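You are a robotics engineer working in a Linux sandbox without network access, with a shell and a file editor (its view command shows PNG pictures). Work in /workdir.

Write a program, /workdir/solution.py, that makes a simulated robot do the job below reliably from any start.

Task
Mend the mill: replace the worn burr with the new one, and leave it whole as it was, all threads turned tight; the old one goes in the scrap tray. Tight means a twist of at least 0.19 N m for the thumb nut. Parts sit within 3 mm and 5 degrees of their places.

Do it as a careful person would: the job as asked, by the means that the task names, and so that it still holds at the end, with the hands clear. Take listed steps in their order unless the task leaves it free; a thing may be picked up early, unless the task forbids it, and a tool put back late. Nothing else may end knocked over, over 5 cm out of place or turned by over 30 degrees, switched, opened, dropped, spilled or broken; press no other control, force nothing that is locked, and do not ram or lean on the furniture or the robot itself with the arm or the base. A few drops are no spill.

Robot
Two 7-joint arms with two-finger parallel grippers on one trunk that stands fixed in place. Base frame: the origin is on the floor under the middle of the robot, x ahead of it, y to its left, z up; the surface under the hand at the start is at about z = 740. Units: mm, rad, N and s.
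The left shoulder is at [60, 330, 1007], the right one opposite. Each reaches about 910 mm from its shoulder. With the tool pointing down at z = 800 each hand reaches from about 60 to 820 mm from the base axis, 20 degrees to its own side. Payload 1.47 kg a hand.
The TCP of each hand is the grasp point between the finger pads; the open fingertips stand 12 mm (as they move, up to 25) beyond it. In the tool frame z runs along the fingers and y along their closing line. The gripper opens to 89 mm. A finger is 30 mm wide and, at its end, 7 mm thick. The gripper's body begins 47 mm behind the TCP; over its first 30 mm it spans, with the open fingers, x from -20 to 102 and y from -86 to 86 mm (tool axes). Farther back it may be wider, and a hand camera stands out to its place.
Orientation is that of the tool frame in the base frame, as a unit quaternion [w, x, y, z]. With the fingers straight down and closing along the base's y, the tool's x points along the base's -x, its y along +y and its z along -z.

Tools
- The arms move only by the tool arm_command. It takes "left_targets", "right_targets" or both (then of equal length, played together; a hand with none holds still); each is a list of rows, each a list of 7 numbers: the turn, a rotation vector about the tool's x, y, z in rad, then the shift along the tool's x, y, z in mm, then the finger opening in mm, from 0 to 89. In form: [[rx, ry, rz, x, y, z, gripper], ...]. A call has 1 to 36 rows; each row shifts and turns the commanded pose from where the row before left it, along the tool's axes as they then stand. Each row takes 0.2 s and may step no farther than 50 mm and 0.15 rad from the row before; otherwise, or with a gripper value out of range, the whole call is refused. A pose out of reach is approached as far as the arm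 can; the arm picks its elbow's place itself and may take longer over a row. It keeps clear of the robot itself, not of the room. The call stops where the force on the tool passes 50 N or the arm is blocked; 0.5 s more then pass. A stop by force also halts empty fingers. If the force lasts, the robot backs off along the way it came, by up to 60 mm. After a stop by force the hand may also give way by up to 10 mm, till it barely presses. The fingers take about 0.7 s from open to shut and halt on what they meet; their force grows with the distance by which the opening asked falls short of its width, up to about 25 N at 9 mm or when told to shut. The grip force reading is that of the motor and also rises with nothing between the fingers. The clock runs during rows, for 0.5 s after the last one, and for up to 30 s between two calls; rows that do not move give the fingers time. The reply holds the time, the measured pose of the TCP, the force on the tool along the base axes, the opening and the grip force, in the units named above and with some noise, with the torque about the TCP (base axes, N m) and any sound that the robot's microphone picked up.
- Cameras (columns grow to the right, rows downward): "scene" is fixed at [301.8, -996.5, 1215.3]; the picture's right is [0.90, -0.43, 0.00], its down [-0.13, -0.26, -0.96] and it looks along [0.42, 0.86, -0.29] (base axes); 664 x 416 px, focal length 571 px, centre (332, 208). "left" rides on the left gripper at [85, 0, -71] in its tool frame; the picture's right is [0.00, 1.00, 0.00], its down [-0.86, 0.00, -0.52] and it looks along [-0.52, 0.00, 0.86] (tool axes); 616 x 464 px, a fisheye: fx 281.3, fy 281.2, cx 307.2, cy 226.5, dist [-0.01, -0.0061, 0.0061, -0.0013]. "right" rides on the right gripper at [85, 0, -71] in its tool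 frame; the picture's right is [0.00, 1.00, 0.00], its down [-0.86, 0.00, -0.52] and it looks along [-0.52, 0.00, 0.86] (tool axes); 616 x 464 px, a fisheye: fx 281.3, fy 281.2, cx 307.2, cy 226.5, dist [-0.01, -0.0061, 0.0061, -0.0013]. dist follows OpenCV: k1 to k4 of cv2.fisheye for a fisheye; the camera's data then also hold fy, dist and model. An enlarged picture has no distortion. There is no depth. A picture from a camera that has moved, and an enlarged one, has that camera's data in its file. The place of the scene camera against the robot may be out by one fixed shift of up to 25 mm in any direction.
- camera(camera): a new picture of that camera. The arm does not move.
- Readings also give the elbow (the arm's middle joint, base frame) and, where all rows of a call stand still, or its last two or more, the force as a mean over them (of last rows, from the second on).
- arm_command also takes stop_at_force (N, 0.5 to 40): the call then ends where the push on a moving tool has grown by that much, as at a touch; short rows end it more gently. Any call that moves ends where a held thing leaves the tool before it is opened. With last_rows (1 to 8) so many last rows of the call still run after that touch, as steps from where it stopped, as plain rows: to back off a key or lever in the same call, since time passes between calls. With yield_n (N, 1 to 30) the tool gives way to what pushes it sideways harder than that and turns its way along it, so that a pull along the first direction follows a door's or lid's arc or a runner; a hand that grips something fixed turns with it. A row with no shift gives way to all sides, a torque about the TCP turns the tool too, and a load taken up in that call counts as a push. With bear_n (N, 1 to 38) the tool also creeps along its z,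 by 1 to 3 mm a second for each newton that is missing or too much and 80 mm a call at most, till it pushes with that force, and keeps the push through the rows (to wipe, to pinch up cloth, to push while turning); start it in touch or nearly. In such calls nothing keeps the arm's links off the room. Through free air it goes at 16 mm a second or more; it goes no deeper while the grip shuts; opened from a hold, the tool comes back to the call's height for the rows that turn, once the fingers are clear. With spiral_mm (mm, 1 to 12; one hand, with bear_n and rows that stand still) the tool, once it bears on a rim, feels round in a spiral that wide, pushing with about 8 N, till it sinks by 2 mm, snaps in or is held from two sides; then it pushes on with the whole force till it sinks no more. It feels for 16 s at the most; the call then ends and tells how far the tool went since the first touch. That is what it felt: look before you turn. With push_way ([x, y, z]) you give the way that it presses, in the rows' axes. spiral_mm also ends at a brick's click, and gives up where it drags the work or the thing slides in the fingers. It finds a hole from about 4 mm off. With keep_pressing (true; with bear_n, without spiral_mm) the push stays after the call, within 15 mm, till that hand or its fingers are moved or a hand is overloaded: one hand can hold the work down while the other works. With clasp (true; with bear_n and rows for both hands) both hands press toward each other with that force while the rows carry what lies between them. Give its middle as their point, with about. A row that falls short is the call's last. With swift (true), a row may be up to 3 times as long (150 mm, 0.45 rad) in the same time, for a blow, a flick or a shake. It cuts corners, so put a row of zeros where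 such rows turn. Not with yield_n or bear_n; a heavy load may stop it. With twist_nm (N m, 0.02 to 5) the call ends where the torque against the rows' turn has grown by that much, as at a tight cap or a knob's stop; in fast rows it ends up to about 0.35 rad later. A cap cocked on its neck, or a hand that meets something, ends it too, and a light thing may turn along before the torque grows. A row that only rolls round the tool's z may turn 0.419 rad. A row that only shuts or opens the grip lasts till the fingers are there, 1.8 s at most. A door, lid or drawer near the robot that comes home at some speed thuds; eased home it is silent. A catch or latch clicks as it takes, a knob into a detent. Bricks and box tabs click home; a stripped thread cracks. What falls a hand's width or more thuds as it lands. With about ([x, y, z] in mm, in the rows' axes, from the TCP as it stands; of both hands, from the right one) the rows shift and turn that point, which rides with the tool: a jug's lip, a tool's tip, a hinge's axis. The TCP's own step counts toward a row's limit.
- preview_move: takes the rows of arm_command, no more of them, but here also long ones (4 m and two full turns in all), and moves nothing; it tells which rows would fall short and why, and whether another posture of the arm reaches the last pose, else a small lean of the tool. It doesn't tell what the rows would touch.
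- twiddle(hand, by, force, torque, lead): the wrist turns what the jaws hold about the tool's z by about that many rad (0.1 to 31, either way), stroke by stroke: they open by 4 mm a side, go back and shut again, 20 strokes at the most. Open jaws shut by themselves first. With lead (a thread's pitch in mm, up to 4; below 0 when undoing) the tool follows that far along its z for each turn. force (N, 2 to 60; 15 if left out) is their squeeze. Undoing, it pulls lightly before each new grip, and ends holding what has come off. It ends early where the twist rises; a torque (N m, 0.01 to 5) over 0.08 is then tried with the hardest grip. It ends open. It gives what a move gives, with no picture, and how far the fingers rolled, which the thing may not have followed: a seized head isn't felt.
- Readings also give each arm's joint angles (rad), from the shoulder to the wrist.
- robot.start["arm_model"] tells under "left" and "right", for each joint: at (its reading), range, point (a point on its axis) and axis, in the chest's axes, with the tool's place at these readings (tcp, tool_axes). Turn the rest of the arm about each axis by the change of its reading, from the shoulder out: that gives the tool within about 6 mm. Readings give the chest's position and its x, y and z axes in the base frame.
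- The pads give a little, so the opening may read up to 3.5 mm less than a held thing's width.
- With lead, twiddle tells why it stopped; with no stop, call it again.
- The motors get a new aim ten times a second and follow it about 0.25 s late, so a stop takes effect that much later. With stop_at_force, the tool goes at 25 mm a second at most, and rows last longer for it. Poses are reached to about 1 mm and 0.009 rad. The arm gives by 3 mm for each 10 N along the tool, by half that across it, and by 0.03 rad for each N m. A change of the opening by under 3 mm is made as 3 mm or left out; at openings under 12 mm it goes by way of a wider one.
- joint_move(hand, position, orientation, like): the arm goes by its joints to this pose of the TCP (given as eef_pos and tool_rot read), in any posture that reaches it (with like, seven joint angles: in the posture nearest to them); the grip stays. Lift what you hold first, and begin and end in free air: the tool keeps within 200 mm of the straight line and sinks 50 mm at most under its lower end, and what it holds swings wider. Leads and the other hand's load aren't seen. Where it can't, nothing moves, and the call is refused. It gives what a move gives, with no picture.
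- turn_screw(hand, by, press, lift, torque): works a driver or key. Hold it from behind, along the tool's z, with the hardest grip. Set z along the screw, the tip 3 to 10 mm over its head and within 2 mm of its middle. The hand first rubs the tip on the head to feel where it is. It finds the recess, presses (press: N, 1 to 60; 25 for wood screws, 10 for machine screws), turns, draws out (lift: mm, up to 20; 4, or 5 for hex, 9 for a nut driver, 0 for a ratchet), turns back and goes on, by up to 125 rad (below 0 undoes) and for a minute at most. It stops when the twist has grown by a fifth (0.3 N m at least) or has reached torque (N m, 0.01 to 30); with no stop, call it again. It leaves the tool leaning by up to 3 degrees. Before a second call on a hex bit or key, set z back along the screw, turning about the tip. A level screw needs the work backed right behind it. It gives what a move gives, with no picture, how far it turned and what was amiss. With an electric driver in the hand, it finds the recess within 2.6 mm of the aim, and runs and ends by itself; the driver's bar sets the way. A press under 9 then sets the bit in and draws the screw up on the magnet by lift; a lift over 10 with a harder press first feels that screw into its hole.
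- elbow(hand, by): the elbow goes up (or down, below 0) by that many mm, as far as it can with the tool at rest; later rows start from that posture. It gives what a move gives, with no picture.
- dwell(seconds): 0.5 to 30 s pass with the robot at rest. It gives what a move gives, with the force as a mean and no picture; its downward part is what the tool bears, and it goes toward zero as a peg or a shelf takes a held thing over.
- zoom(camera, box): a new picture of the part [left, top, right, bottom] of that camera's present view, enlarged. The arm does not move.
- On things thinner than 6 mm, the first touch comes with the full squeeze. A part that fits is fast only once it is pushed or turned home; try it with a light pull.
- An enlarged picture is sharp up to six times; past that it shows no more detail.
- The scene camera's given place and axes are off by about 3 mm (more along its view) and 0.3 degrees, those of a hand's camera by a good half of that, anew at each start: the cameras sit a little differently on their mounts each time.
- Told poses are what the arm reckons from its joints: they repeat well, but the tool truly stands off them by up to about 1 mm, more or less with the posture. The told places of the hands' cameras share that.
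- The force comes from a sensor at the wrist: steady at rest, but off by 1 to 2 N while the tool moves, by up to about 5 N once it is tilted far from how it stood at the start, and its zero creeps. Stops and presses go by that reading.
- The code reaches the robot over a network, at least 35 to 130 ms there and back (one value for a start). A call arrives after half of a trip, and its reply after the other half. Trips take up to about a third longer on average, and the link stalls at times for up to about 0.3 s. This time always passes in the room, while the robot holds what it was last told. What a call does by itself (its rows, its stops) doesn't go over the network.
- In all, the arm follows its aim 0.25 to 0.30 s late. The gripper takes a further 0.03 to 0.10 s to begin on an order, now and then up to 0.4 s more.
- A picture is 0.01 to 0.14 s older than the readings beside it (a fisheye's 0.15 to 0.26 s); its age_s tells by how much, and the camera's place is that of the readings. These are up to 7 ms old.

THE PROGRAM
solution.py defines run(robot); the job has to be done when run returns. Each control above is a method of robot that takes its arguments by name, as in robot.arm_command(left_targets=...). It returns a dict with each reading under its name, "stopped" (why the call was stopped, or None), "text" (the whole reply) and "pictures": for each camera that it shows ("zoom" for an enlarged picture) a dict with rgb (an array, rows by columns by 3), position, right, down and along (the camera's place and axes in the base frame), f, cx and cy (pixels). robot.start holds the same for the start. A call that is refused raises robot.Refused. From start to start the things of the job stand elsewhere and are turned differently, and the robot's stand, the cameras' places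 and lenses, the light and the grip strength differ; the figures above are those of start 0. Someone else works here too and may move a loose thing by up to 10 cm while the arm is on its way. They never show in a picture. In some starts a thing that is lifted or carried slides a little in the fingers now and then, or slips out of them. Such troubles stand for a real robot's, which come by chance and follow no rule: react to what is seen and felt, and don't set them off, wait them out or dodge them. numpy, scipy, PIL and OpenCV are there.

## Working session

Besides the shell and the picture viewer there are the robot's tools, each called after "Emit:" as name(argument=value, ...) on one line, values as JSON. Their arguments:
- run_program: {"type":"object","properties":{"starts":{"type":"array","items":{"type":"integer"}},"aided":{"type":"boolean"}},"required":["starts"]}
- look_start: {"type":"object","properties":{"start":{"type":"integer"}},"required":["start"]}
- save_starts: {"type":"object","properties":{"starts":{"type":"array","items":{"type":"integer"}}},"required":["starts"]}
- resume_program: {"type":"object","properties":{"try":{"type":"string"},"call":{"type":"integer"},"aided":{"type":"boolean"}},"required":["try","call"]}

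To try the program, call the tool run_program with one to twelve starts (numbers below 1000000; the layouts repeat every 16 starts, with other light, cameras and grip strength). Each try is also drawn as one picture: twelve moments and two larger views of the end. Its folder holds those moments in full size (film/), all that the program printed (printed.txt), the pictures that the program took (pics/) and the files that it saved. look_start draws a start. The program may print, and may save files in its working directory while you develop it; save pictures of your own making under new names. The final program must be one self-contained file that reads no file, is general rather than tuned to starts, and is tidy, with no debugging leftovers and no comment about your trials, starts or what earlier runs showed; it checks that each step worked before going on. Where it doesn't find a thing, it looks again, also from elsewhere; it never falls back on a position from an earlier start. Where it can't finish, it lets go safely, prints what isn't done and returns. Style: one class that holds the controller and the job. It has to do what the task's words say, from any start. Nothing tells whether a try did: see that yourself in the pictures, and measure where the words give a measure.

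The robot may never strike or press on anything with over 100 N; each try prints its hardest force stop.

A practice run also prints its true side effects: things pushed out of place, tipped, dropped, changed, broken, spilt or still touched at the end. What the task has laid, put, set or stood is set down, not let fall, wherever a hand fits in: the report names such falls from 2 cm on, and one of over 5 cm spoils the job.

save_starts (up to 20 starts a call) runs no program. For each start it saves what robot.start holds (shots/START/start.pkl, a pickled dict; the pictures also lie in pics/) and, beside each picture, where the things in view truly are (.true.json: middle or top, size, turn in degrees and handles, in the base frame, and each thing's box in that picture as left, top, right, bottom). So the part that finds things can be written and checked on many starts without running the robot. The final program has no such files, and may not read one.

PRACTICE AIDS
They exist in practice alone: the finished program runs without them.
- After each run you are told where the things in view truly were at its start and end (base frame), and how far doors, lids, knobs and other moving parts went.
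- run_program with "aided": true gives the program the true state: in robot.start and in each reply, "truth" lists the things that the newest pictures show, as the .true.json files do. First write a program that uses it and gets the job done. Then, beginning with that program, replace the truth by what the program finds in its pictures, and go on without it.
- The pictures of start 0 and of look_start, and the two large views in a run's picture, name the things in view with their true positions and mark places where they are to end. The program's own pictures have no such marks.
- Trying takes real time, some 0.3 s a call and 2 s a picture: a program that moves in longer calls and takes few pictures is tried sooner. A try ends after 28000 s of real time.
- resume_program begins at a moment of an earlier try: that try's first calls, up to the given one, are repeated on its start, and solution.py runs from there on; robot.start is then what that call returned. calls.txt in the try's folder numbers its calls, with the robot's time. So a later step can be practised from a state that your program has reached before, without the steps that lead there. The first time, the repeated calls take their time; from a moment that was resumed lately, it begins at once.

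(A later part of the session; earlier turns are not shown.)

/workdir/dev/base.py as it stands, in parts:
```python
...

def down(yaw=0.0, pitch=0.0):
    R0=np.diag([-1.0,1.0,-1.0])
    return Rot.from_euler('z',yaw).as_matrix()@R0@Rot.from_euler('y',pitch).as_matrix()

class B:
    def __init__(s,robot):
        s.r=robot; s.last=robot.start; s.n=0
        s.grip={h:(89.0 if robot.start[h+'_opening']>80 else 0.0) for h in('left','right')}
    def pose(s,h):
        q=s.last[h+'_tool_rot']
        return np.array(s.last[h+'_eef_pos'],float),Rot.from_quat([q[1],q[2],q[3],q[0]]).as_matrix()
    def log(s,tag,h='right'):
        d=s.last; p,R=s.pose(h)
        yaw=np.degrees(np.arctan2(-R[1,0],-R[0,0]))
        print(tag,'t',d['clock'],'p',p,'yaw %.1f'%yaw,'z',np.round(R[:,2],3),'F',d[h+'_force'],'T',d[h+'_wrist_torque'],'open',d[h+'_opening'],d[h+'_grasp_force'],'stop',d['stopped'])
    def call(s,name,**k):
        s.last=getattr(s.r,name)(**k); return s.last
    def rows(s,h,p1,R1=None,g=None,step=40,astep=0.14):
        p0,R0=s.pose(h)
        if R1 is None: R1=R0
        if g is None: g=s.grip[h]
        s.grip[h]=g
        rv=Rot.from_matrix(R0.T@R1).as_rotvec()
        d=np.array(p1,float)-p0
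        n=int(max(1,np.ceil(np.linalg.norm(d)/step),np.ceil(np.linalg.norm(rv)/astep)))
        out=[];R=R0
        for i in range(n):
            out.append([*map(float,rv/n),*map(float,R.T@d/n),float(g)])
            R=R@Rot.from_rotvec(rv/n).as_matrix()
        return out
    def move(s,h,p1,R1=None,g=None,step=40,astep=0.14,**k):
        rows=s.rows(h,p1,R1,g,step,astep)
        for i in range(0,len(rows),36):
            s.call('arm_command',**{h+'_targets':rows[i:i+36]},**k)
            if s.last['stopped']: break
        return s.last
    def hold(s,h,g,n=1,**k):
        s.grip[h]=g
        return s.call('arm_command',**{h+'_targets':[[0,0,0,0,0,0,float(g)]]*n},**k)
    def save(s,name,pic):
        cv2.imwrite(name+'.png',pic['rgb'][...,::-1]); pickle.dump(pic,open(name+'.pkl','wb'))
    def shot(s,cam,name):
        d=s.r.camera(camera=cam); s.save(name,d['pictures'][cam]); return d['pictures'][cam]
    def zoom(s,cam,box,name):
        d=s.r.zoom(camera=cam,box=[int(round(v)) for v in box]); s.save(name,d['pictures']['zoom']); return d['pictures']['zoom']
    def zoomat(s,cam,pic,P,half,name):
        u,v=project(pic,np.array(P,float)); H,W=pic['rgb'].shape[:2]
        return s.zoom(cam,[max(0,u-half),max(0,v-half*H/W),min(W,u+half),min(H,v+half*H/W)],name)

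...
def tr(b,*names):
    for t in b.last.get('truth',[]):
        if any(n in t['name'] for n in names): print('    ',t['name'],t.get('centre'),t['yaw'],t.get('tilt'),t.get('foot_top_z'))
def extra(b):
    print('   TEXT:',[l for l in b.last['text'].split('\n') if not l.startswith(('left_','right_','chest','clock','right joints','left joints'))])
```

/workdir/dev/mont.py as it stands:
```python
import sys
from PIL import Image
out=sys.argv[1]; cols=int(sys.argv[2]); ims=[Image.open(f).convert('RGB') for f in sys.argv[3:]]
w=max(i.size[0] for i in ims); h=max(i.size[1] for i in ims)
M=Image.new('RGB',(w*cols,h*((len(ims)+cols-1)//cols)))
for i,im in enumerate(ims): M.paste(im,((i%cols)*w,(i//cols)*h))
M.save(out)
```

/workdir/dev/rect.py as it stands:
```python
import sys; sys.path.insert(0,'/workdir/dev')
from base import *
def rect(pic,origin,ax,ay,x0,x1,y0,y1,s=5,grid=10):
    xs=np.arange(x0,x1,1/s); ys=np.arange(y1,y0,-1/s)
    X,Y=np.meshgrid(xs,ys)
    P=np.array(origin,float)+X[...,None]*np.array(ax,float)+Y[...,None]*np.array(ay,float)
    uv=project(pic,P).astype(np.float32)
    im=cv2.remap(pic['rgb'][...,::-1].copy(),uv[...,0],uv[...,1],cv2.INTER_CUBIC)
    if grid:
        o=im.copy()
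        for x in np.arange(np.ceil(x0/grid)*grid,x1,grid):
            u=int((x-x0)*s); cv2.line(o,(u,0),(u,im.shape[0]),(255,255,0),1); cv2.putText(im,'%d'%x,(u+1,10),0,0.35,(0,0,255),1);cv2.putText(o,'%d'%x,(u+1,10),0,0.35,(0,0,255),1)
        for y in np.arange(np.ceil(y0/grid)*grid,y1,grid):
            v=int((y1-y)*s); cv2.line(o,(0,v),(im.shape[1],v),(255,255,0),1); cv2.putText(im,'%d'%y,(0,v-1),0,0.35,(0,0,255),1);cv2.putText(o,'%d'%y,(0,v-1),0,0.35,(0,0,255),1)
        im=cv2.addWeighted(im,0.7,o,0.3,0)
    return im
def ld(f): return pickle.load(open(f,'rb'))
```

```bash
cd /workdir; d=$(ls -d runs/* | tail -1); cd $d; cat printed.txt | cut -c1-220; python3 /workdir/dev/mont.py /tmp/a.png 3 s1.png a1z.png a2z.png a3z.png a4z.png a5z.png s2.png
```

```text
back t 321.3 p [ 680.1 -110.5  929.9] yaw -0.0 z [ 0.     0.004 -1.   ] F [0.3, 0.2, 0.0] T [-0.03, 0.04, 0.0] open 39.3 0.0 stop None
grip t 322.4 p [ 680.1 -110.4  929.8] yaw 0.1 z [-0.     0.004 -1.   ] F [0.3, 0.4, 0.3] T [-0.02, 0.05, 0.01] open 25.2 25.8 stop None
lift t 323.4 p [ 680.2 -110.4  929.9] yaw 0.1 z [-0.004 -0.002 -1.   ] F [0.1, -0.2, -3.4] T [0.11, 0.02, 0.03] open 25.2 25.2 stop None
     mill crank [680.0, -153.0, 901.0] -90.0 1 [882.0, 921.0]
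     thumb nut [680.0, -110.0, 911.0] 79.0 0 [903.0, 920.0]
lift t 324.6 p [ 679.8 -109.8  936.4] yaw 0.1 z [-0.002 -0.002 -1.   ] F [0.1, 0.2, -0.6] T [-0.03, 0.03, 0.0] open 25.2 25.2 stop None
     mill crank [680.0, -153.0, 901.0] -90.0 1 [882.0, 921.0]
     thumb nut [679.0, -110.0, 918.0] 79.0 0 [909.0, 926.0]
lift t 325.4 p [ 680.  -110.1  936.7] yaw 0.1 z [ 0.01   0.002 -1.   ] F [0.2, 0.0, -0.5] T [-0.02, 0.04, 0.0] open 25.2 25.0 stop None
     mill crank [680.0, -153.0, 901.0] -90.0 1 [882.0, 921.0]
     thumb nut [680.0, -110.0, 918.0] 79.0 1 [909.0, 927.0]
lift t 326.9 p [ 679.9 -109.9  945.1] yaw -0.1 z [-0.004  0.    -1.   ] F [0.2, 0.2, -0.7] T [-0.03, 0.04, 0.0] open 25.2 25.1 stop None
     mill crank [680.0, -153.0, 901.0] -90.0 1 [882.0, 921.0]
     thumb nut [680.0, -110.0, 926.0] 79.0 0 [918.0, 935.0]
nut low t 331.3 p [ 520.7 -109.5  775.1] yaw 0.3 z [ 0.006  0.002 -1.   ] F [0.3, 0.3, -0.3] T [-0.06, 0.03, 0.01] open 25.2 24.7 stop None
     thumb nut [520.0, -109.0, 757.0] 79.0 1 [748.0, 765.0]
nut down t 333.1 p [ 520.4 -110.   766.8] yaw 0.3 z [ 0.006  0.    -1.   ] F [0.3, 0.0, 0.1] T [-0.03, 0.07, 0.0] open 25.2 25.1 stop stopped in row 6 (right hand): the force on the tool changed by as much as was asked; 
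     thumb nut [520.0, -110.0, 749.0] 79.0 0 [740.0, 757.0]
open t 334.1 p [ 520.4 -110.   766.8] yaw 0.3 z [ 0.006  0.    -1.   ] F [0.3, 0.1, 0.1] T [-0.03, 0.05, 0.0] open 45.2 0.0 stop None
     thumb nut [520.0, -110.0, 748.0] 79.0 0 [740.0, 757.0]
crank t 342.8 p [ 702.  -110.3  959.7] yaw 35.1 z [ 0.003  0.003 -1.   ] F [0.5, 0.2, 0.1] T [-0.03, 0.08, 0.0] open 45.2 0.0 stop None
grip t 343.9 p [ 701.8 -110.5  958.5] yaw 35.1 z [ 0.003  0.003 -1.   ] F [0.2, 0.2, -0.1] T [-0.03, 0.04, 0.0] open 0.0 18.1 stop None
     mill crank [680.0, -153.0, 901.0] -90.0 1 [882.0, 921.0]
lift t 350.1 p [ 686.8 -114.9  946.2] yaw 41.7 z [ 0.032  0.017 -0.999] F [0.3, 0.0, 0.0] T [0.0, 0.06, 0.0] open 0.0 18.4 stop None
     mill crank [680.0, -153.0, 901.0] -90.0 1 [882.0, 921.0]
lift t 354.2 p [ 686.7 -114.7  946.2] yaw 41.7 z [ 0.04   0.013 -0.999] F [0.2, 0.0, -0.1] T [-0.01, 0.05, 0.0] open 0.0 18.4 stop None
     mill crank [680.0, -153.0, 901.0] -90.0 1 [882.0, 921.0]
lift t 355.0 p [ 686.7 -114.7  946.2] yaw 41.7 z [ 0.04   0.013 -0.999] F [0.3, -0.1, 0.0] T [0.01, 0.06, 0.0] open 0.0 18.0 stop None
     mill crank [680.0, -153.0, 901.0] -90.0 1 [882.0, 921.0]
lift t 355.8 p [ 686.7 -114.7  946.2] yaw 41.7 z [ 0.04   0.013 -0.999] F [0.3, -0.1, 0.0] T [0.01, 0.06, 0.0] open 0.0 17.8 stop None
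     mill crank [680.0, -153.0, 901.0] -90.0 1 [882.0, 921.0]
```

```bash
cd /workdir; python3 - <<'E'
s=open('dev/base.py').read()
s=s.replace("""        s.grip={h:(89.0 if robot.start[h+'_opening']>80 else 0.0) for h in('left','right')}
""","""        s.grip={h:(float(min(89,robot.start[h+'_opening'])) if robot.start[h+'_grasp_force']<5 else 0.0) for h in('left','right')}
        s.cmd={h:s.pose(h) for h in('left','right')}
""")
s=s.replace("""        s.last=getattr(s.r,name)(**k); return s.last
""","""        s.last=getattr(s.r,name)(**k)
        if name in('twiddle','joint_move'): s.cmd[k['hand']]=s.pose(k['hand'])
        return s.last
""")
s=s.replace("p0,R0=s.pose(h)\n        if R1","p0,R0=s.cmd[h]\n        if R1")
s=s.replace("""            if s.last['stopped']: break
        return s.last
    def hold""","""            if s.last['stopped']: break
        R1=s.cmd[h][1] if R1 is None else R1
        p,R=s.pose(h)
        if s.last['stopped'] or 'bear_n' in k or 'yield_n' in k: s.cmd[h]=(p,R1 if np.linalg.norm(R-R1)<0.03 else R)
        elif np.linalg.norm(s.last[h+'_force'])<2.5:
            e=p-np.array(p1,float)
            if np.linalg.norm(e)>3: print('SHORT',e); extra(s); s.cmd[h]=(p,R)
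            else: s.cmd[h]=(np.array(p1,float)+0.3*e,R1@Rot.from_rotvec(0.2*Rot.from_matrix(R1.T@R).as_rotvec()).as_matrix())
        else: s.cmd[h]=(np.array(p1,float),R1)
        return s.last
    def hold""")
s=s.replace("""'stop',d['stopped'])""","""'stop',d['stopped'] and d['stopped'][:90])""")
s=s.replace("def down(yaw=0.0, pitch=0.0):","def down(yaw=0.0, pitch=0.0, roll=0.0):").replace("@Rot.from_euler('y',pitch).as_matrix()","@Rot.from_euler('y',pitch).as_matrix()@Rot.from_euler('x',roll).as_matrix()")
open('dev/base.py','w').write(s)
E
grep -n "" runs/004_start0/calls.txt | tail -22
cat > dev/e4.py <<'E'
def run(robot):
    b=B(robot)
    M=np.array([680,-110,0.])
    Y=down(-np.pi/2)
    b.move('right',M+[0,0,960],Y,g=45)
    b.move('right',M+[0,0,908],Y); b.log('crank')
    b.hold('right',0,1); b.log('grip'); tr(b,'crank')
    p=b.shot('right','a4'); b.zoomat('right',p,M+[0,0,897],70,'a4z')
    for z in (911,916,925,945):
        b.move('right',M+[0,0,z],Y,step=2,stop_at_force=15); b.log('lift'); tr(b,'crank')
    p=b.shot('right','a5'); b.zoomat('right',p,M+[0,0,915],70,'a5z')
    b.zoom('scene',[240,160,360,235],'s2')
    C=np.array([500,-200,0.])
    b.move('right',C+[0,0,945],Y)
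    b.move('right',C+[0,0,775],Y); b.log('low'); tr(b,'crank')
    b.move('right',C+[0,0,760],Y,step=2,stop_at_force=3); b.log('down'); tr(b,'crank')
    b.hold('right',45,1); b.log('open'); tr(b,'crank')
    b.move('right',C+[0,0,960],Y)
    b.move('right',M+[-60,0,960],down())
    b.move('right',M+[-60,0,900],down(0,-0.9),g=89); b.log('side')
    p=b.shot('right','a6'); b.zoomat('right',p,M+[0,0,890],50,'a6z')
    b.move('right',M+[-60,0,960],down())
    a=np.radians(38)
    H=down(-np.pi/2,0,a); 
    if H[0,2]<0: H=down(-np.pi/2,0,-a)
    z=H[:,2]; print(H)
    rim=M+[-45,0,866]
    tcp=rim+z*(20-25)
    b.move('right',tcp-z*60,H,g=24); b.log('pre')
    b.move('right',tcp,H,step=3,stop_at_force=5); b.log('at'); tr(b,'hopper')
    p=b.shot('right','a7'); b.zoomat('right',p,rim,110,'a7z')
    b.hold('right',0,1); b.log('grip'); tr(b,'hopper')
    b.hold('right',0,3); b.log('grip'); tr(b,'hopper')
    p=b.shot('right','a8'); b.zoomat('right',p,rim,110,'a8z')
    b.zoom('scene',[220,180,360,268],'s3')
    for dz in (3,8,20,50,115):
        b.move('right',tcp+[0,0,dz],H,step=3,stop_at_force=15); b.log('lift'); tr(b,'hopper','worn')
    p=b.shot('right','a9'); b.zoomat('right',p,rim+[20,0,100],130,'a9z')
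    b.zoom('scene',[200,120,400,280],'s4')
E
cat dev/base.py dev/e4.py > solution.py
```

```text
38:38 331.3 s arm_command
39:39 333.1 s arm_command
40:40 334.1 s arm_command
41:41 335.8 s arm_command
42:42 337.2 s arm_command
43:43 337.3 s camera
44:44 337.4 s zoom
45:45 338.5 s arm_command
46:46 338.5 s camera
47:47 338.6 s zoom
48:48 341.2 s arm_command
49:49 342.8 s arm_command
50:50 343.9 s arm_command
51:51 344.0 s camera
52:52 344.1 s zoom
53:53 350.1 s arm_command
54:54 354.2 s arm_command
55:55 355.0 s arm_command
56:56 355.8 s arm_command
57:57 355.8 s camera
58:58 355.9 s zoom
59:59 356.0 s zoom
```

Emit:
resume_program(try="004_start0", call=42, aided=true)

```text
start 0: the program ran to its end; ended at 391 s after 39 calls; force stops 0; side effects: ml hopper is still touched; picture: runs/005_start0/film.png
truly, at the start (base frame, mm): new burr middle [655.0, -271.0, 763.0], turned -21.0 degrees; brass hopper middle [680.0, -110.0, 839.0], turned -90.0 degrees; mill crank middle [680.0, -153.0, 902.0], turned -90.0 degrees; thumb nut middle [680.0, -110.0, 905.0], turned -90.0 degrees; worn burr middle [680.0, -110.0, 828.0], turned -90.0 degrees; scrap top [583.0, 268.0, 744.0], turned -121.0 degrees
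truly, at the end (base frame, mm): new burr middle [655.0, -271.0, 763.0], turned -21.0 degrees; brass hopper middle [676.0, -109.0, 950.0], turned -90.0 degrees; mill crank middle [501.0, -244.0, 759.0], turned -89.0 degrees; thumb nut middle [520.0, -110.0, 748.0], turned 79.0 degrees; worn burr middle [680.0, -110.0, 828.0], turned -90.0 degrees; scrap top [583.0, 268.0, 744.0], turned -121.0 degrees; leaflet middle [930.0, -376.0, 873.0], turned -77.0 degrees; scrap tray middle [583.0, 268.0, 752.0], turned -121.0 degrees
0.003  0.    -1.   ] F [0.2, 0.0, 0.2] T [-0.01, 0.04, 0.0] open 45.2 0.1 stop None
     mill crank [501.0, -244.0, 759.0] -89.0 0 [740.0, 778.0]
side t 365.1 p [ 619.5 -110.4  899.6] yaw -0.2 z [ 0.784  0.001 -0.621] F [0.4, 0.4, -0.2] T [-0.01, 0.02, -0.05] open 88.4 0.1 stop None
[[-2.22044605e-16  7.88010754e-01  6.15661475e-01]
 [ 1.00000000e+00  1.74973536e-16  1.36704309e-16]
 [ 0.00000000e+00  6.15661475e-01 -7.88010754e-01]]
pre t 370.4 p [ 594.8 -110.3  917.5] yaw -90.2 z [ 0.621 -0.002 -0.784] F [0.3, 0.5, -0.2] T [-0.04, 0.02, -0.05] open 24.4 0.0 stop None
at t 375.2 p [ 632.2 -110.7  868.8] yaw -90.2 z [ 0.62  -0.004 -0.785] F [0.3, 0.3, -0.1] T [-0.03, 0.03, -0.02] open 24.4 0.0 stop None
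     brass hopper [680.0, -110.0, 839.0] -90.0 0 [809.0, 869.0]
grip t 376.6 p [ 633.6 -110.8  871.1] yaw -90.2 z [ 0.622 -0.004 -0.783] F [2.1, 0.2, 2.5] T [-0.05, -0.01, -0.02] open 7.5 25.2 stop None
     brass hopper [678.0, -110.0, 839.0] -90.0 1 [809.0, 870.0]
grip t 377.7 p [ 633.6 -110.8  871.1] yaw -90.2 z [ 0.625 -0.004 -0.781] F [2.1, 0.2, 2.5] T [-0.06, -0.01, -0.03] open 7.5 25.0 stop None
     brass hopper [678.0, -110.0, 839.0] -90.0 1 [809.0, 870.0]
lift t 379.1 p [ 633.8 -111.   871.3] yaw -90.1 z [ 0.619  0.    -0.786] F [5.8, 0.6, -2.5] T [-0.02, -0.16, 0.04] open 7.5 25.1 stop None
     brass hopper [678.0, -110.0, 839.0] -90.0 0 [809.0, 870.0]
     worn burr [680.0, -110.0, 828.0] -90.0 0 [805.0, 851.0]
lift t 380.1 p [ 633.7 -111.1  874.9] yaw -90.1 z [ 0.619  0.    -0.786] F [5.7, 1.3, -3.7] T [0.02, -0.11, 0.01] open 7.5 25.1 stop None
     brass hopper [678.0, -110.0, 843.0] -90.0 1 [812.0, 874.0]
     worn burr [680.0, -110.0, 828.0] -90.0 0 [805.0, 851.0]
lift t 382.2 p [ 632.  -109.6  889.5] yaw -90.1 z [ 0.614 -0.002 -0.789] F [0.1, 0.2, -3.1] T [0.0, 0.14, -0.02] open 7.5 24.7 stop None
     brass hopper [676.0, -109.0, 857.0] -90.0 0 [827.0, 887.0]
     worn burr [680.0, -110.0, 828.0] -90.0 0 [805.0, 851.0]
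lift t 384.9 p [ 632.1 -110.1  919.5] yaw -90.2 z [ 0.614 -0.002 -0.789] F [0.3, 0.5, -3.2] T [-0.04, 0.15, -0.04] open 7.5 25.1 stop None
     brass hopper [676.0, -109.0, 887.0] -90.0 0 [857.0, 917.0]
     worn burr [680.0, -110.0, 828.0] -90.0 0 [805.0, 851.0]
lift t 390.7 p [ 632.  -110.   982.9] yaw -90.1 z [ 0.614 -0.002 -0.789] F [0.5, 0.2, -3.1] T [-0.01, 0.17, -0.02] open 7.5 24.8 stop None
     brass hopper [676.0, -109.0, 950.0] -90.0 0 [920.0, 981.0]
     worn burr [680.0, -110.0, 828.0] -90.0 0 [805.0, 851.0]
```

```bash
cd /workdir; d=$(ls -d runs/* | tail -1); cd $d; cat printed.txt | cut -c1-200; python3 /workdir/dev/mont.py /tmp/a.png 3 ../004_start0/a3z.png a5z.png a6z.png a7z.png a8z.png a9z.png s2.png s3.png s4.png
```

```text
crank t 341.2 p [ 680.3 -109.3  908.5] yaw -90.3 z [ 0.004  0.001 -1.   ] F [0.5, 0.1, 0.4] T [-0.02, 0.07, 0.01] open 45.2 0.1 stop None
grip t 342.4 p [ 680.1 -109.5  908.2] yaw -90.3 z [ 0.004  0.001 -1.   ] F [0.2, 0.1, 0.2] T [0.01, 0.07, 0.0] open 23.9 24.9 stop None
     mill crank [680.0, -153.0, 901.0] -90.0 1 [881.0, 921.0]
lift t 343.5 p [ 680.1 -109.4  910.8] yaw -90.3 z [ 0.003  0.003 -1.   ] F [0.3, 0.2, -0.7] T [0.01, 0.05, 0.0] open 23.9 24.6 stop None
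     mill crank [680.0, -153.0, 904.0] -90.0 1 [884.0, 924.0]
lift t 344.7 p [ 680.1 -109.6  916.6] yaw -90.3 z [ 0.003  0.003 -1.   ] F [2.0, 2.3, -1.2] T [0.05, 0.02, 0.0] open 23.9 24.9 stop None
     mill crank [680.0, -154.0, 909.0] -89.0 1 [889.0, 929.0]
lift t 346.3 p [ 680.5 -109.7  925.3] yaw -90.3 z [ 0.004  0.001 -1.   ] F [0.3, 0.0, -0.8] T [0.03, 0.05, 0.0] open 23.9 24.9 stop None
     mill crank [681.0, -154.0, 918.0] -90.0 1 [898.0, 938.0]
lift t 348.8 p [ 680.2 -109.6  945.6] yaw -89.8 z [ 0.004  0.004 -1.   ] F [0.3, 0.2, -0.9] T [0.02, 0.04, 0.0] open 23.9 24.8 stop None
     mill crank [681.0, -154.0, 938.0] -89.0 1 [918.0, 958.0]
low t 354.0 p [ 500.9 -201.   774.7] yaw -89.8 z [ 0.003  0.    -1.   ] F [0.2, 0.2, -0.7] T [0.0, 0.04, 0.0] open 23.9 24.2 stop None
     mill crank [501.0, -245.0, 768.0] -89.0 1 [748.0, 788.0]
down t 355.9 p [ 500.9 -200.7  766.1] yaw -89.8 z [ 0.003  0.    -1.   ] F [0.5, -0.1, 0.3] T [0.03, 0.05, 0.01] open 23.9 24.8 stop stopped in row 7 (right hand): the force on the tool changed by as 
     mill crank [501.0, -244.0, 760.0] -89.0 1 [740.0, 779.0]
open t 356.9 p [ 500.8 -200.7  766.1] yaw -89.8 z [ 0.003  0.    -1.   ] F [0.2, 0.0, 0.2] T [-0.01, 0.04, 0.0] open 45.2 0.1 stop None
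     mill crank [501.0, -244.0, 759.0] -89.0 0 [740.0, 778.0]
side t 365.1 p [ 619.5 -110.4  899.6] yaw -0.2 z [ 0.784  0.001 -0.621] F [0.4, 0.4, -0.2] T [-0.01, 0.02, -0.05] open 88.4 0.1 stop None
[[-2.22044605e-16  7.88010754e-01  6.15661475e-01]
 [ 1.00000000e+00  1.74973536e-16  1.36704309e-16]
 [ 0.00000000e+00  6.15661475e-01 -7.88010754e-01]]
pre t 370.4 p [ 594.8 -110.3  917.5] yaw -90.2 z [ 0.621 -0.002 -0.784] F [0.3, 0.5, -0.2] T [-0.04, 0.02, -0.05] open 24.4 0.0 stop None
at t 375.2 p [ 632.2 -110.7  868.8] yaw -90.2 z [ 0.62  -0.004 -0.785] F [0.3, 0.3, -0.1] T [-0.03, 0.03, -0.02] open 24.4 0.0 stop None
     brass hopper [680.0, -110.0, 839.0] -90.0 0 [809.0, 869.0]
grip t 376.6 p [ 633.6 -110.8  871.1] yaw -90.2 z [ 0.622 -0.004 -0.783] F [2.1, 0.2, 2.5] T [-0.05, -0.01, -0.02] open 7.5 25.2 stop None
     brass hopper [678.0, -110.0, 839.0] -90.0 1 [809.0, 870.0]
grip t 377.7 p [ 633.6 -110.8  871.1] yaw -90.2 z [ 0.625 -0.004 -0.781] F [2.1, 0.2, 2.5] T [-0.06, -0.01, -0.03] open 7.5 25.0 stop None
     brass hopper [678.0, -110.0, 839.0] -90.0 1 [809.0, 870.0]
lift t 379.1 p [ 633.8 -111.   871.3] yaw -90.1 z [ 0.619  0.    -0.786] F [5.8, 0.6, -2.5] T [-0.02, -0.16, 0.04] open 7.5 25.1 stop None
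     brass hopper [678.0, -110.0, 839.0] -90.0 0 [809.0, 870.0]
     worn burr [680.0, -110.0, 828.0] -90.0 0 [805.0, 851.0]
lift t 380.1 p [ 633.7 -111.1  874.9] yaw -90.1 z [ 0.619  0.    -0.786] F [5.7, 1.3, -3.7] T [0.02, -0.11, 0.01] open 7.5 25.1 stop None
     brass hopper [678.0, -110.0, 843.0] -90.0 1 [812.0, 874.0]
     worn burr [680.0, -110.0, 828.0] -90.0 0 [805.0, 851.0]
lift t 382.2 p [ 632.  -109.6  889.5] yaw -90.1 z [ 0.614 -0.002 -0.789] F [0.1, 0.2, -3.1] T [0.0, 0.14, -0.02] open 7.5 24.7 stop None
     brass hopper [676.0, -109.0, 857.0] -90.0 0 [827.0, 887.0]
     worn burr [680.0, -110.0, 828.0] -90.0 0 [805.0, 851.0]
lift t 384.9 p [ 632.1 -110.1  919.5] yaw -90.2 z [ 0.614 -0.002 -0.789] F [0.3, 0.5, -3.2] T [-0.04, 0.15, -0.04] open 7.5 25.1 stop None
     brass hopper [676.0, -109.0, 887.0] -90.0 0 [857.0, 917.0]
     worn burr [680.0, -110.0, 828.0] -90.0 0 [805.0, 851.0]
lift t 390.7 p [ 632.  -110.   982.9] yaw -90.1 z [ 0.614 -0.002 -0.789] F [0.5, 0.2, -3.1] T [-0.01, 0.17, -0.02] open 7.5 24.8 stop None
     brass hopper [676.0, -109.0, 950.0] -90.0 0 [920.0, 981.0]
     worn burr [680.0, -110.0, 828.0] -90.0 0 [805.0, 851.0]
```

View /tmp/a.png

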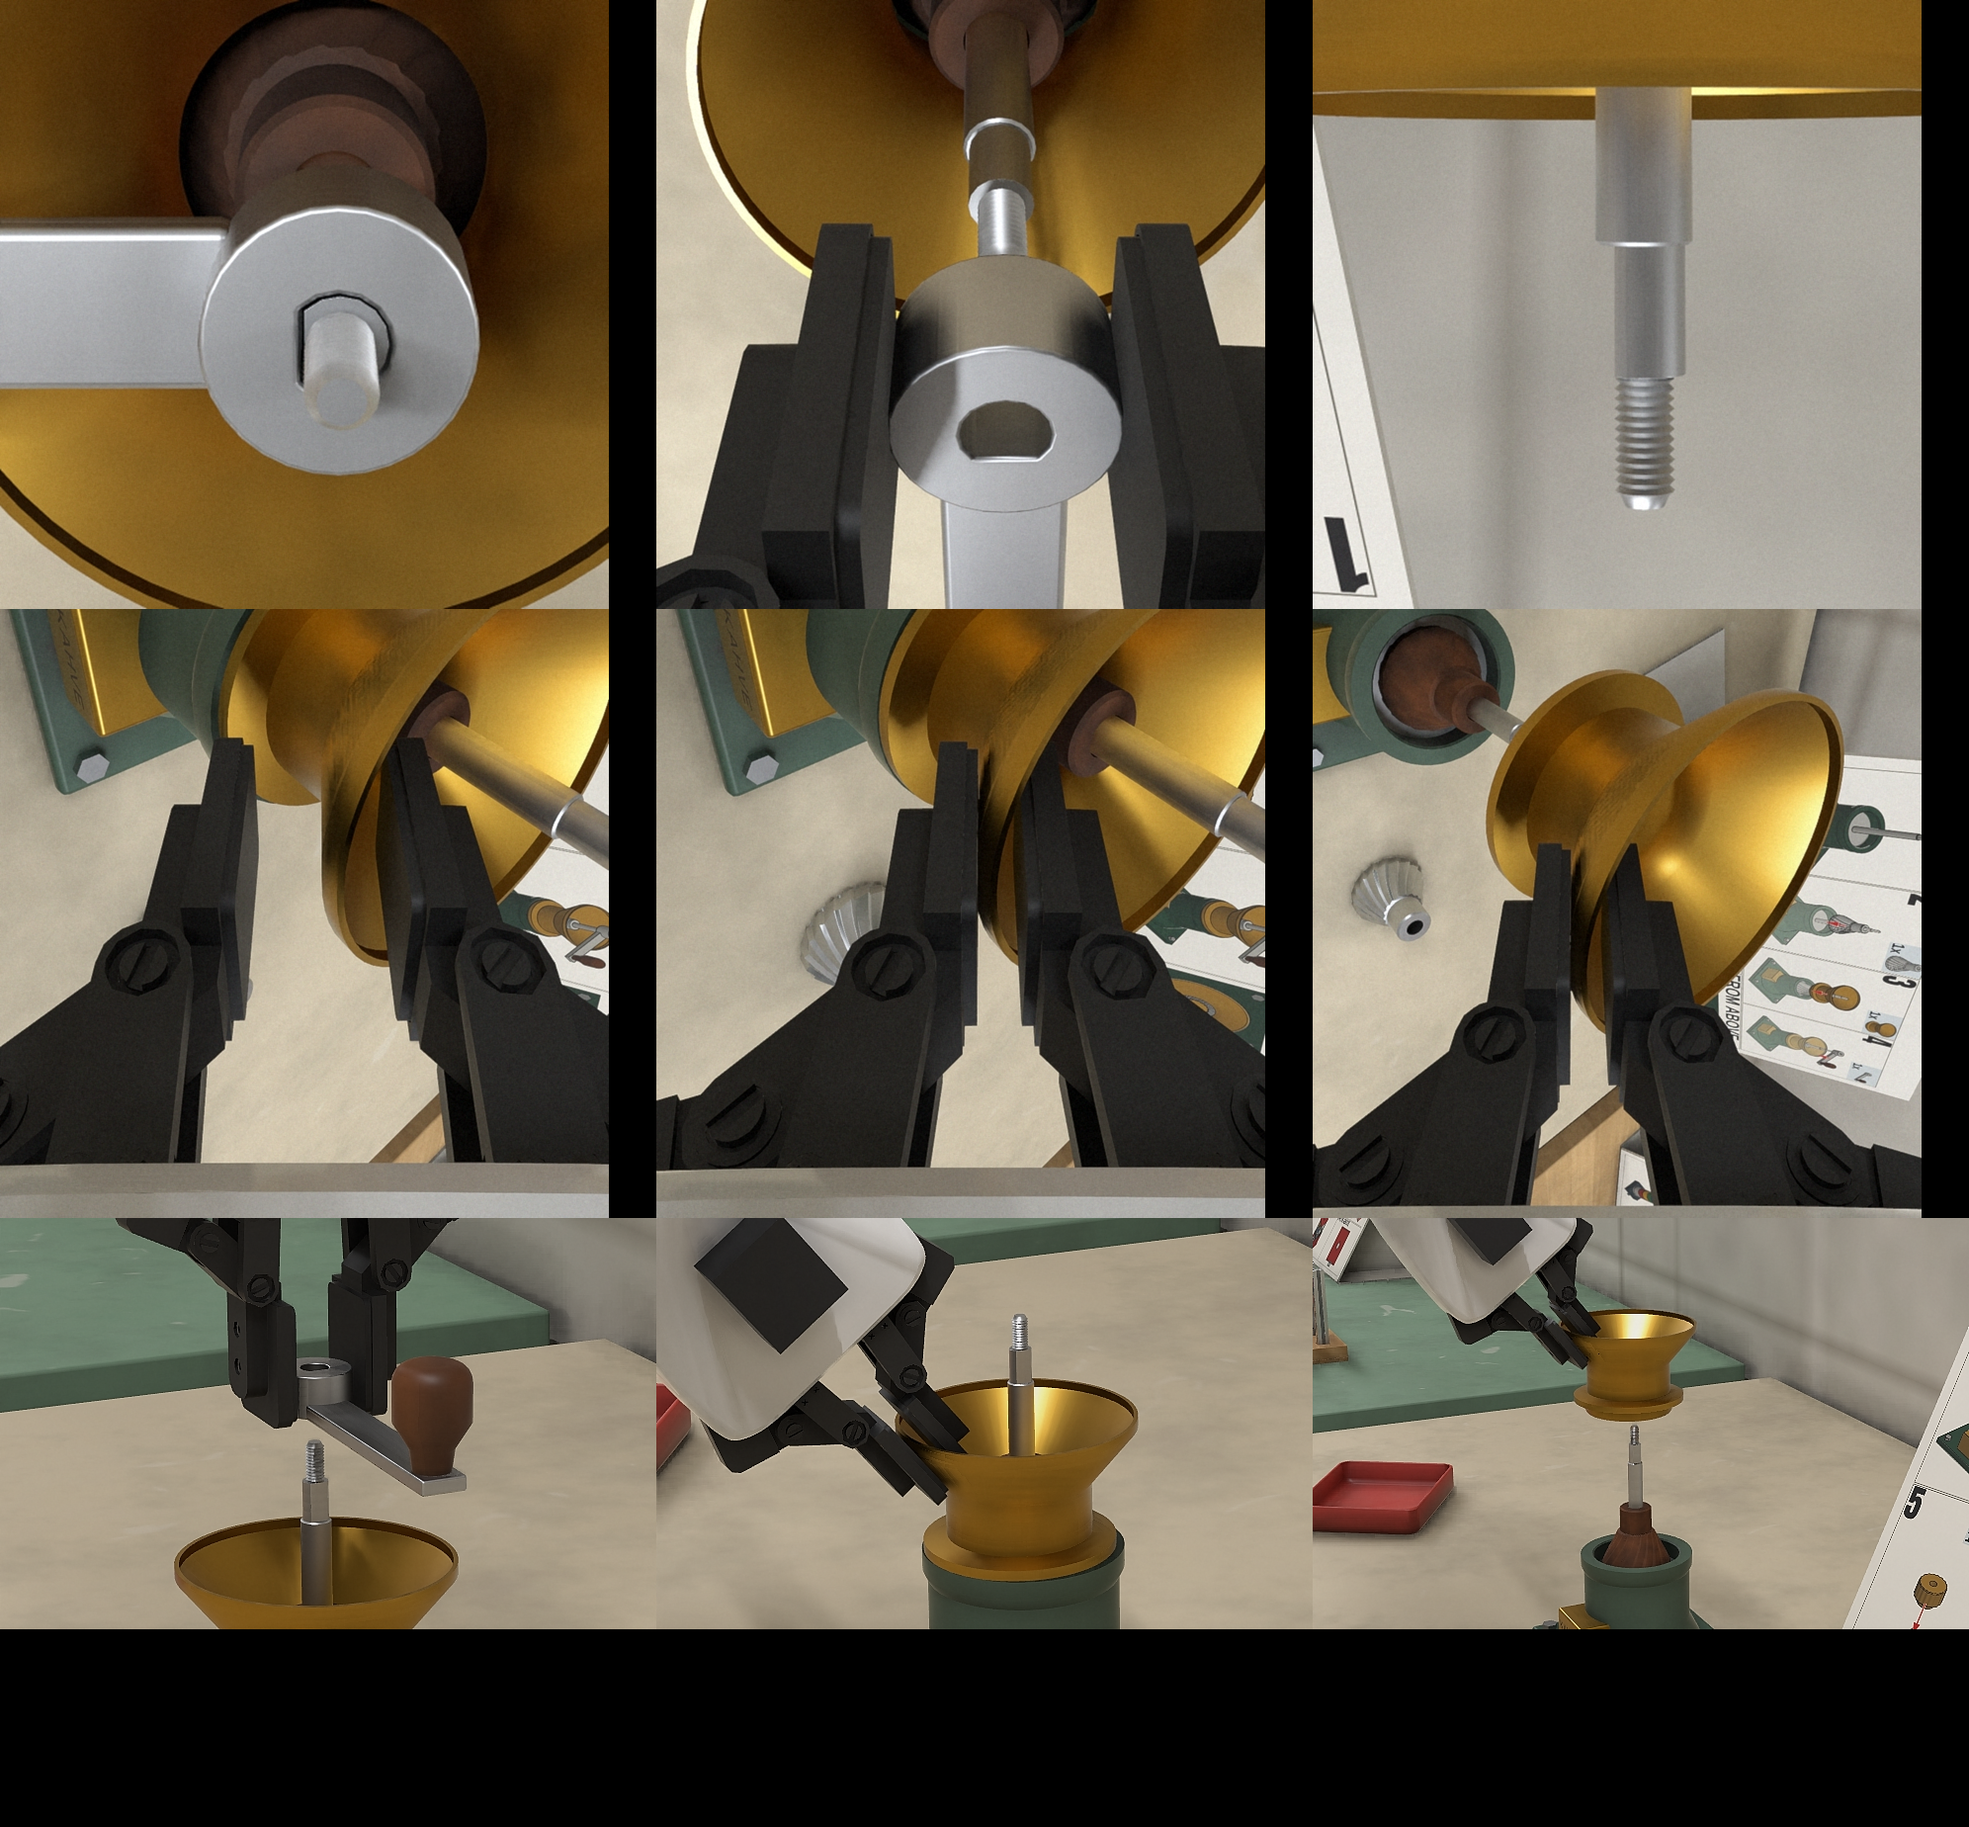

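```bash
cd /workdir; python3 - <<'E'
import sys; sys.path.insert(0,'/workdir/dev')
from rect import *
p=ld('runs/005_start0/a6z.pkl'); print(p['position'])
a=rect(p,[680,-110,0],[0,1,0],[0,0,1],-12,16,868,914,s=14,grid=5)
p=ld('runs/005_start0/s4.pkl'); d=np.array([680,-110,0])-p['position']; d[2]=0; d/=np.linalg.norm(d)
o=np.array([680,-110,24.])-16.5*np.array([d[1],-d[0],0])
b=rect(p,o,[d[1],-d[0],0],[0,0,1],-50,50,790,951,s=4,grid=10)
p=ld('runs/004_start0/a3z.pkl')
c=rect(p,[680,-110,897],[0,1,0],[1,0,0],-23,23,-23,23,s=14,grid=5)
cv2.imwrite('/tmp/a.png',np.hstack([a[:644],b[:644],c[:644]]))
E
tail -3 runs/005_start0/calls.txt
```

```text
[ 512.3 -109.6  876.9]
79 390.8 s camera
80 390.9 s zoom
81 390.9 s zoom
```

View /tmp/a.png

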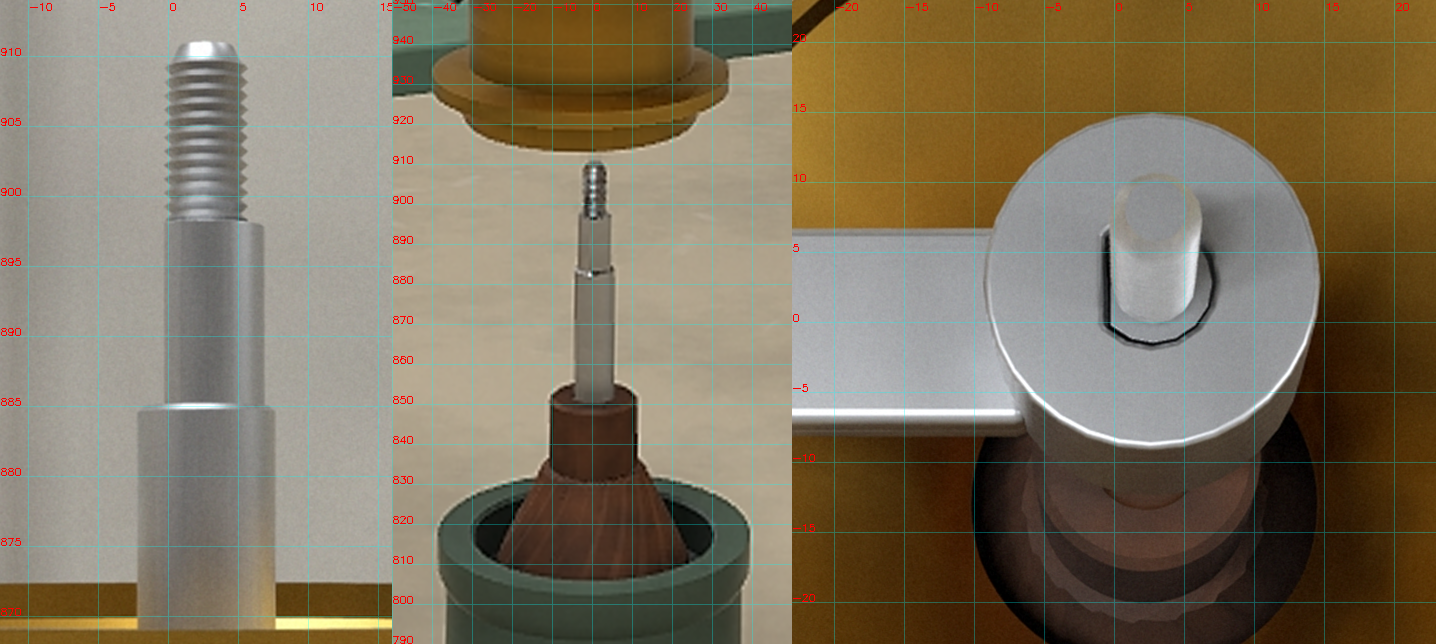

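```bash
cd /workdir; cat > dev/e5.py <<'E'
def run(robot):
    b=B(robot)
    M=np.array([680,-110,0.])
    H=b.cmd['right'][1]
    P=np.array([520,-380,0.])
    b.move('right',P+[-46,0,983],H)
    b.move('right',P+[-46,0,812],H); b.log('low'); tr(b,'hopper')
    b.move('right',P+[-46,0,795],H,step=2,stop_at_force=4); b.log('down'); tr(b,'hopper')
    b.hold('right',24,1); b.log('open'); tr(b,'hopper')
    p=b.cmd['right'][0]
    b.move('right',p-H[:,2]*60,H); tr(b,'hopper')
    b.move('right',[450,-380,1000],H)
    b.move('right',[450,-380,1000],down())
    L=down(np.radians(-35),-np.radians(30)); z=L[:,2]; print(z)
    tcp=M+[0,0,844]-z*18
    b.move('left',tcp-z*90+[0,0,30],L,g=50); b.log('pre','left')
    b.move('left',tcp-z*50,L)
    b.move('left',tcp,L,step=4,stop_at_force=6); b.log('at','left')
    p=b.shot('left','a0'); b.zoomat('left',p,M+[0,0,844],100,'a0z')
    b.hold('left',0,1); b.log('grip','left')
    b.zoom('scene',[200,150,380,270],'s0')
    for dz in (4,15,40,80,118):
        b.move('left',tcp+[0,0,dz],L,step=4,stop_at_force=20); b.log('lift','left'); tr(b,'worn')
    p=b.shot('left','a1'); b.zoomat('left',p,M+[0,0,844+100],130,'a1z')
    T=np.array([583,268,0.])
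    off=tcp-M-[0,0,805]
    b.move('left',T+off+[0,0,923],L)
    b.move('left',T+off+[0,0,755],L); b.log('low','left'); tr(b,'worn')
    b.move('left',T+off+[0,0,738],L,step=2,stop_at_force=3); b.log('down','left'); tr(b,'worn')
    b.hold('left',50,1)
    b.move('left',T+off+[0,0,900],L); tr(b,'worn','scrap')
    b.move('left',[400,330,1050],down())
    N=np.array([655,-271,0.])
    R=down(np.radians(-170),np.radians(30)); z=R[:,2]; print(z)
    b.move('right',[560,-300,1000],down(np.radians(-90)))
    tcp=N+[0,0,779]-z*18
    b.move('right',tcp-z*120,R,g=50); b.log('pre')
    p=b.shot('right','a2'); b.zoomat('right',p,N+[0,0,779],60,'a2z')
    b.move('right',tcp,R); b.log('at')
    b.hold('right',0,1); b.log('grip'); tr(b,'new')
    off=tcp-N-[0,0,740]
    b.move('right',N+off+[0,0,925],R); b.log('up'); tr(b,'new')
    b.move('right',M+off+[0,0,925],R); b.log('over'); tr(b,'new')
    p=b.shot('right','a3'); b.zoomat('right',p,M+[0,0,965],70,'a3z')
    b.zoom('scene',[200,120,400,280],'s1')
    for dx in (4,3,2,1,0):
        b.move('right',M+off+[dx,0,915],R)
        b.move('right',M+off+[dx,0,850],R,step=3,stop_at_force=8); b.log('try %d'%dx); tr(b,'new')
        b.move('right',M+off+[dx,0,915],R,step=10); tr(b,'new')
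    b.move('right',M+off+[0,0,800],R,step=3,stop_at_force=8); b.log('home'); tr(b,'new')
    b.zoom('scene',[200,150,380,270],'s2')
    b.hold('right',50,1); tr(b,'new')
    b.move('right',b.cmd['right'][0]-z*100,R); tr(b,'new')
E
cat dev/base.py dev/e5.py > solution.py
```

```text
(no output)
```

Emit:
resume_program(try="005_start0", call=81, aided=true)

```text
start 0: the program ran to its end; ended at 492 s after 58 calls; force stops 0; side effects: none; picture: runs/006_start0/film.png
truly, at the start (base frame, mm): new burr middle [655.0, -271.0, 763.0], turned -21.0 degrees; brass hopper middle [680.0, -110.0, 839.0], turned -90.0 degrees; mill crank middle [680.0, -153.0, 902.0], turned -90.0 degrees; thumb nut middle [680.0, -110.0, 905.0], turned -90.0 degrees; worn burr middle [680.0, -110.0, 828.0], turned -90.0 degrees; scrap top [583.0, 268.0, 744.0], turned -121.0 degrees
truly, at the end (base frame, mm): new burr middle [680.0, -110.0, 828.0], turned -26.0 degrees; brass hopper middle [520.0, -379.0, 770.0], turned -90.0 degrees; mill crank middle [501.0, -244.0, 759.0], turned -89.0 degrees; thumb nut middle [520.0, -110.0, 748.0], turned 79.0 degrees; worn burr middle [582.0, 268.0, 767.0], turned -90.0 degrees; scrap top [583.0, 268.0, 744.0], turned -121.0 degrees; scrap tray middle [583.0, 268.0, 752.0], turned -121.0 degrees; leaflet middle [930.0, -376.0, 873.0], turned -77.0 degrees
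6] F [0.8, -0.6, 0.6] T [-0.05, 0.11, 0.0] open 21.3 24.8 stop None
     new burr [655.0, -270.0, 763.0] -21.0 0 [740.0, 786.0]
up t 445.6 p [ 645.8 -272.4  980. ] yaw -170.1 z [ 0.492  0.093 -0.865] F [0.5, 0.2, -2.0] T [-0.04, 0.09, -0.02] open 21.3 24.6 stop None
     new burr [655.0, -270.0, 948.0] -22.0 1 [925.0, 972.0]
over t 448.0 p [ 671.1 -113.1  979.9] yaw -170.1 z [ 0.492  0.093 -0.865] F [0.3, 0.4, -2.1] T [-0.05, 0.08, -0.02] open 21.3 24.9 stop None
     new burr [681.0, -111.0, 948.0] -22.0 1 [925.0, 971.0]
try 4 t 451.4 p [ 675.2 -110.   964. ] yaw -169.8 z [ 0.494  0.091 -0.865] F [0.4, 0.1, 0.2] T [-0.06, 0.1, -0.02] open 21.3 24.7 stop stopped in row 6 (right hand): the force on the tool changed by as much as was asked; the 
     new burr [684.0, -108.0, 932.0] -22.0 0 [909.0, 955.0]
     new burr [683.0, -110.0, 937.0] -22.0 0 [914.0, 960.0]
try 3 t 457.1 p [ 672.3 -111.7  924. ] yaw -169.8 z [ 0.492  0.092 -0.866] F [-3.2, 0.5, -0.9] T [-0.02, 0.13, -0.01] open 20.8 25.1 stop stopped in row 18 (right hand): the force on the tool changed by as much as was asked; the
     new burr [681.0, -110.0, 892.0] -26.0 3 [867.0, 917.0]
     new burr [684.0, -110.0, 937.0] -26.0 4 [912.0, 963.0]
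try 2 t 463.3 p [ 672.9 -111.4  928.1] yaw -169.8 z [ 0.492  0.091 -0.866] F [-0.1, 0.3, -2.1] T [-0.04, 0.1, -0.01] open 20.8 24.2 stop stopped in row 16 (right hand): the force on the tool changed by as much as was asked; the
     new burr [681.0, -110.0, 895.0] -26.0 4 [870.0, 921.0]
     new burr [683.0, -110.0, 937.0] -26.0 5 [911.0, 963.0]
try 1 t 469.9 p [ 672.1 -111.6  924.3] yaw -169.8 z [ 0.492  0.091 -0.866] F [0.1, 0.8, -2.1] T [-0.03, 0.06, -0.02] open 20.8 25.0 stop stopped in row 18 (right hand): the force on the tool changed by as much as was asked; the
     new burr [681.0, -110.0, 891.0] -26.0 3 [866.0, 916.0]
     new burr [682.0, -109.0, 937.0] -26.0 3 [912.0, 962.0]
try 0 t 477.4 p [ 671.4 -111.7  903.4] yaw -170.3 z [ 0.493  0.087 -0.866] F [-0.3, 0.1, -1.4] T [-0.05, 0.1, -0.03] open 20.8 25.1 stop None
     new burr [680.0, -110.0, 871.0] -26.0 1 [847.0, 894.0]
     new burr [681.0, -110.0, 936.0] -26.0 1 [912.0, 960.0]
home t 488.5 p [ 670.6 -111.7  860.8] yaw -170.4 z [ 0.498  0.088 -0.863] F [-0.9, 0.3, 5.8] T [0.0, 0.12, -0.06] open 20.8 25.1 stop None
     new burr [680.0, -110.0, 828.0] -26.0 0 [805.0, 851.0]
     new burr [680.0, -110.0, 828.0] -26.0 0 [805.0, 851.0]
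     new burr [680.0, -110.0, 828.0] -26.0 0 [805.0, 851.0]
```

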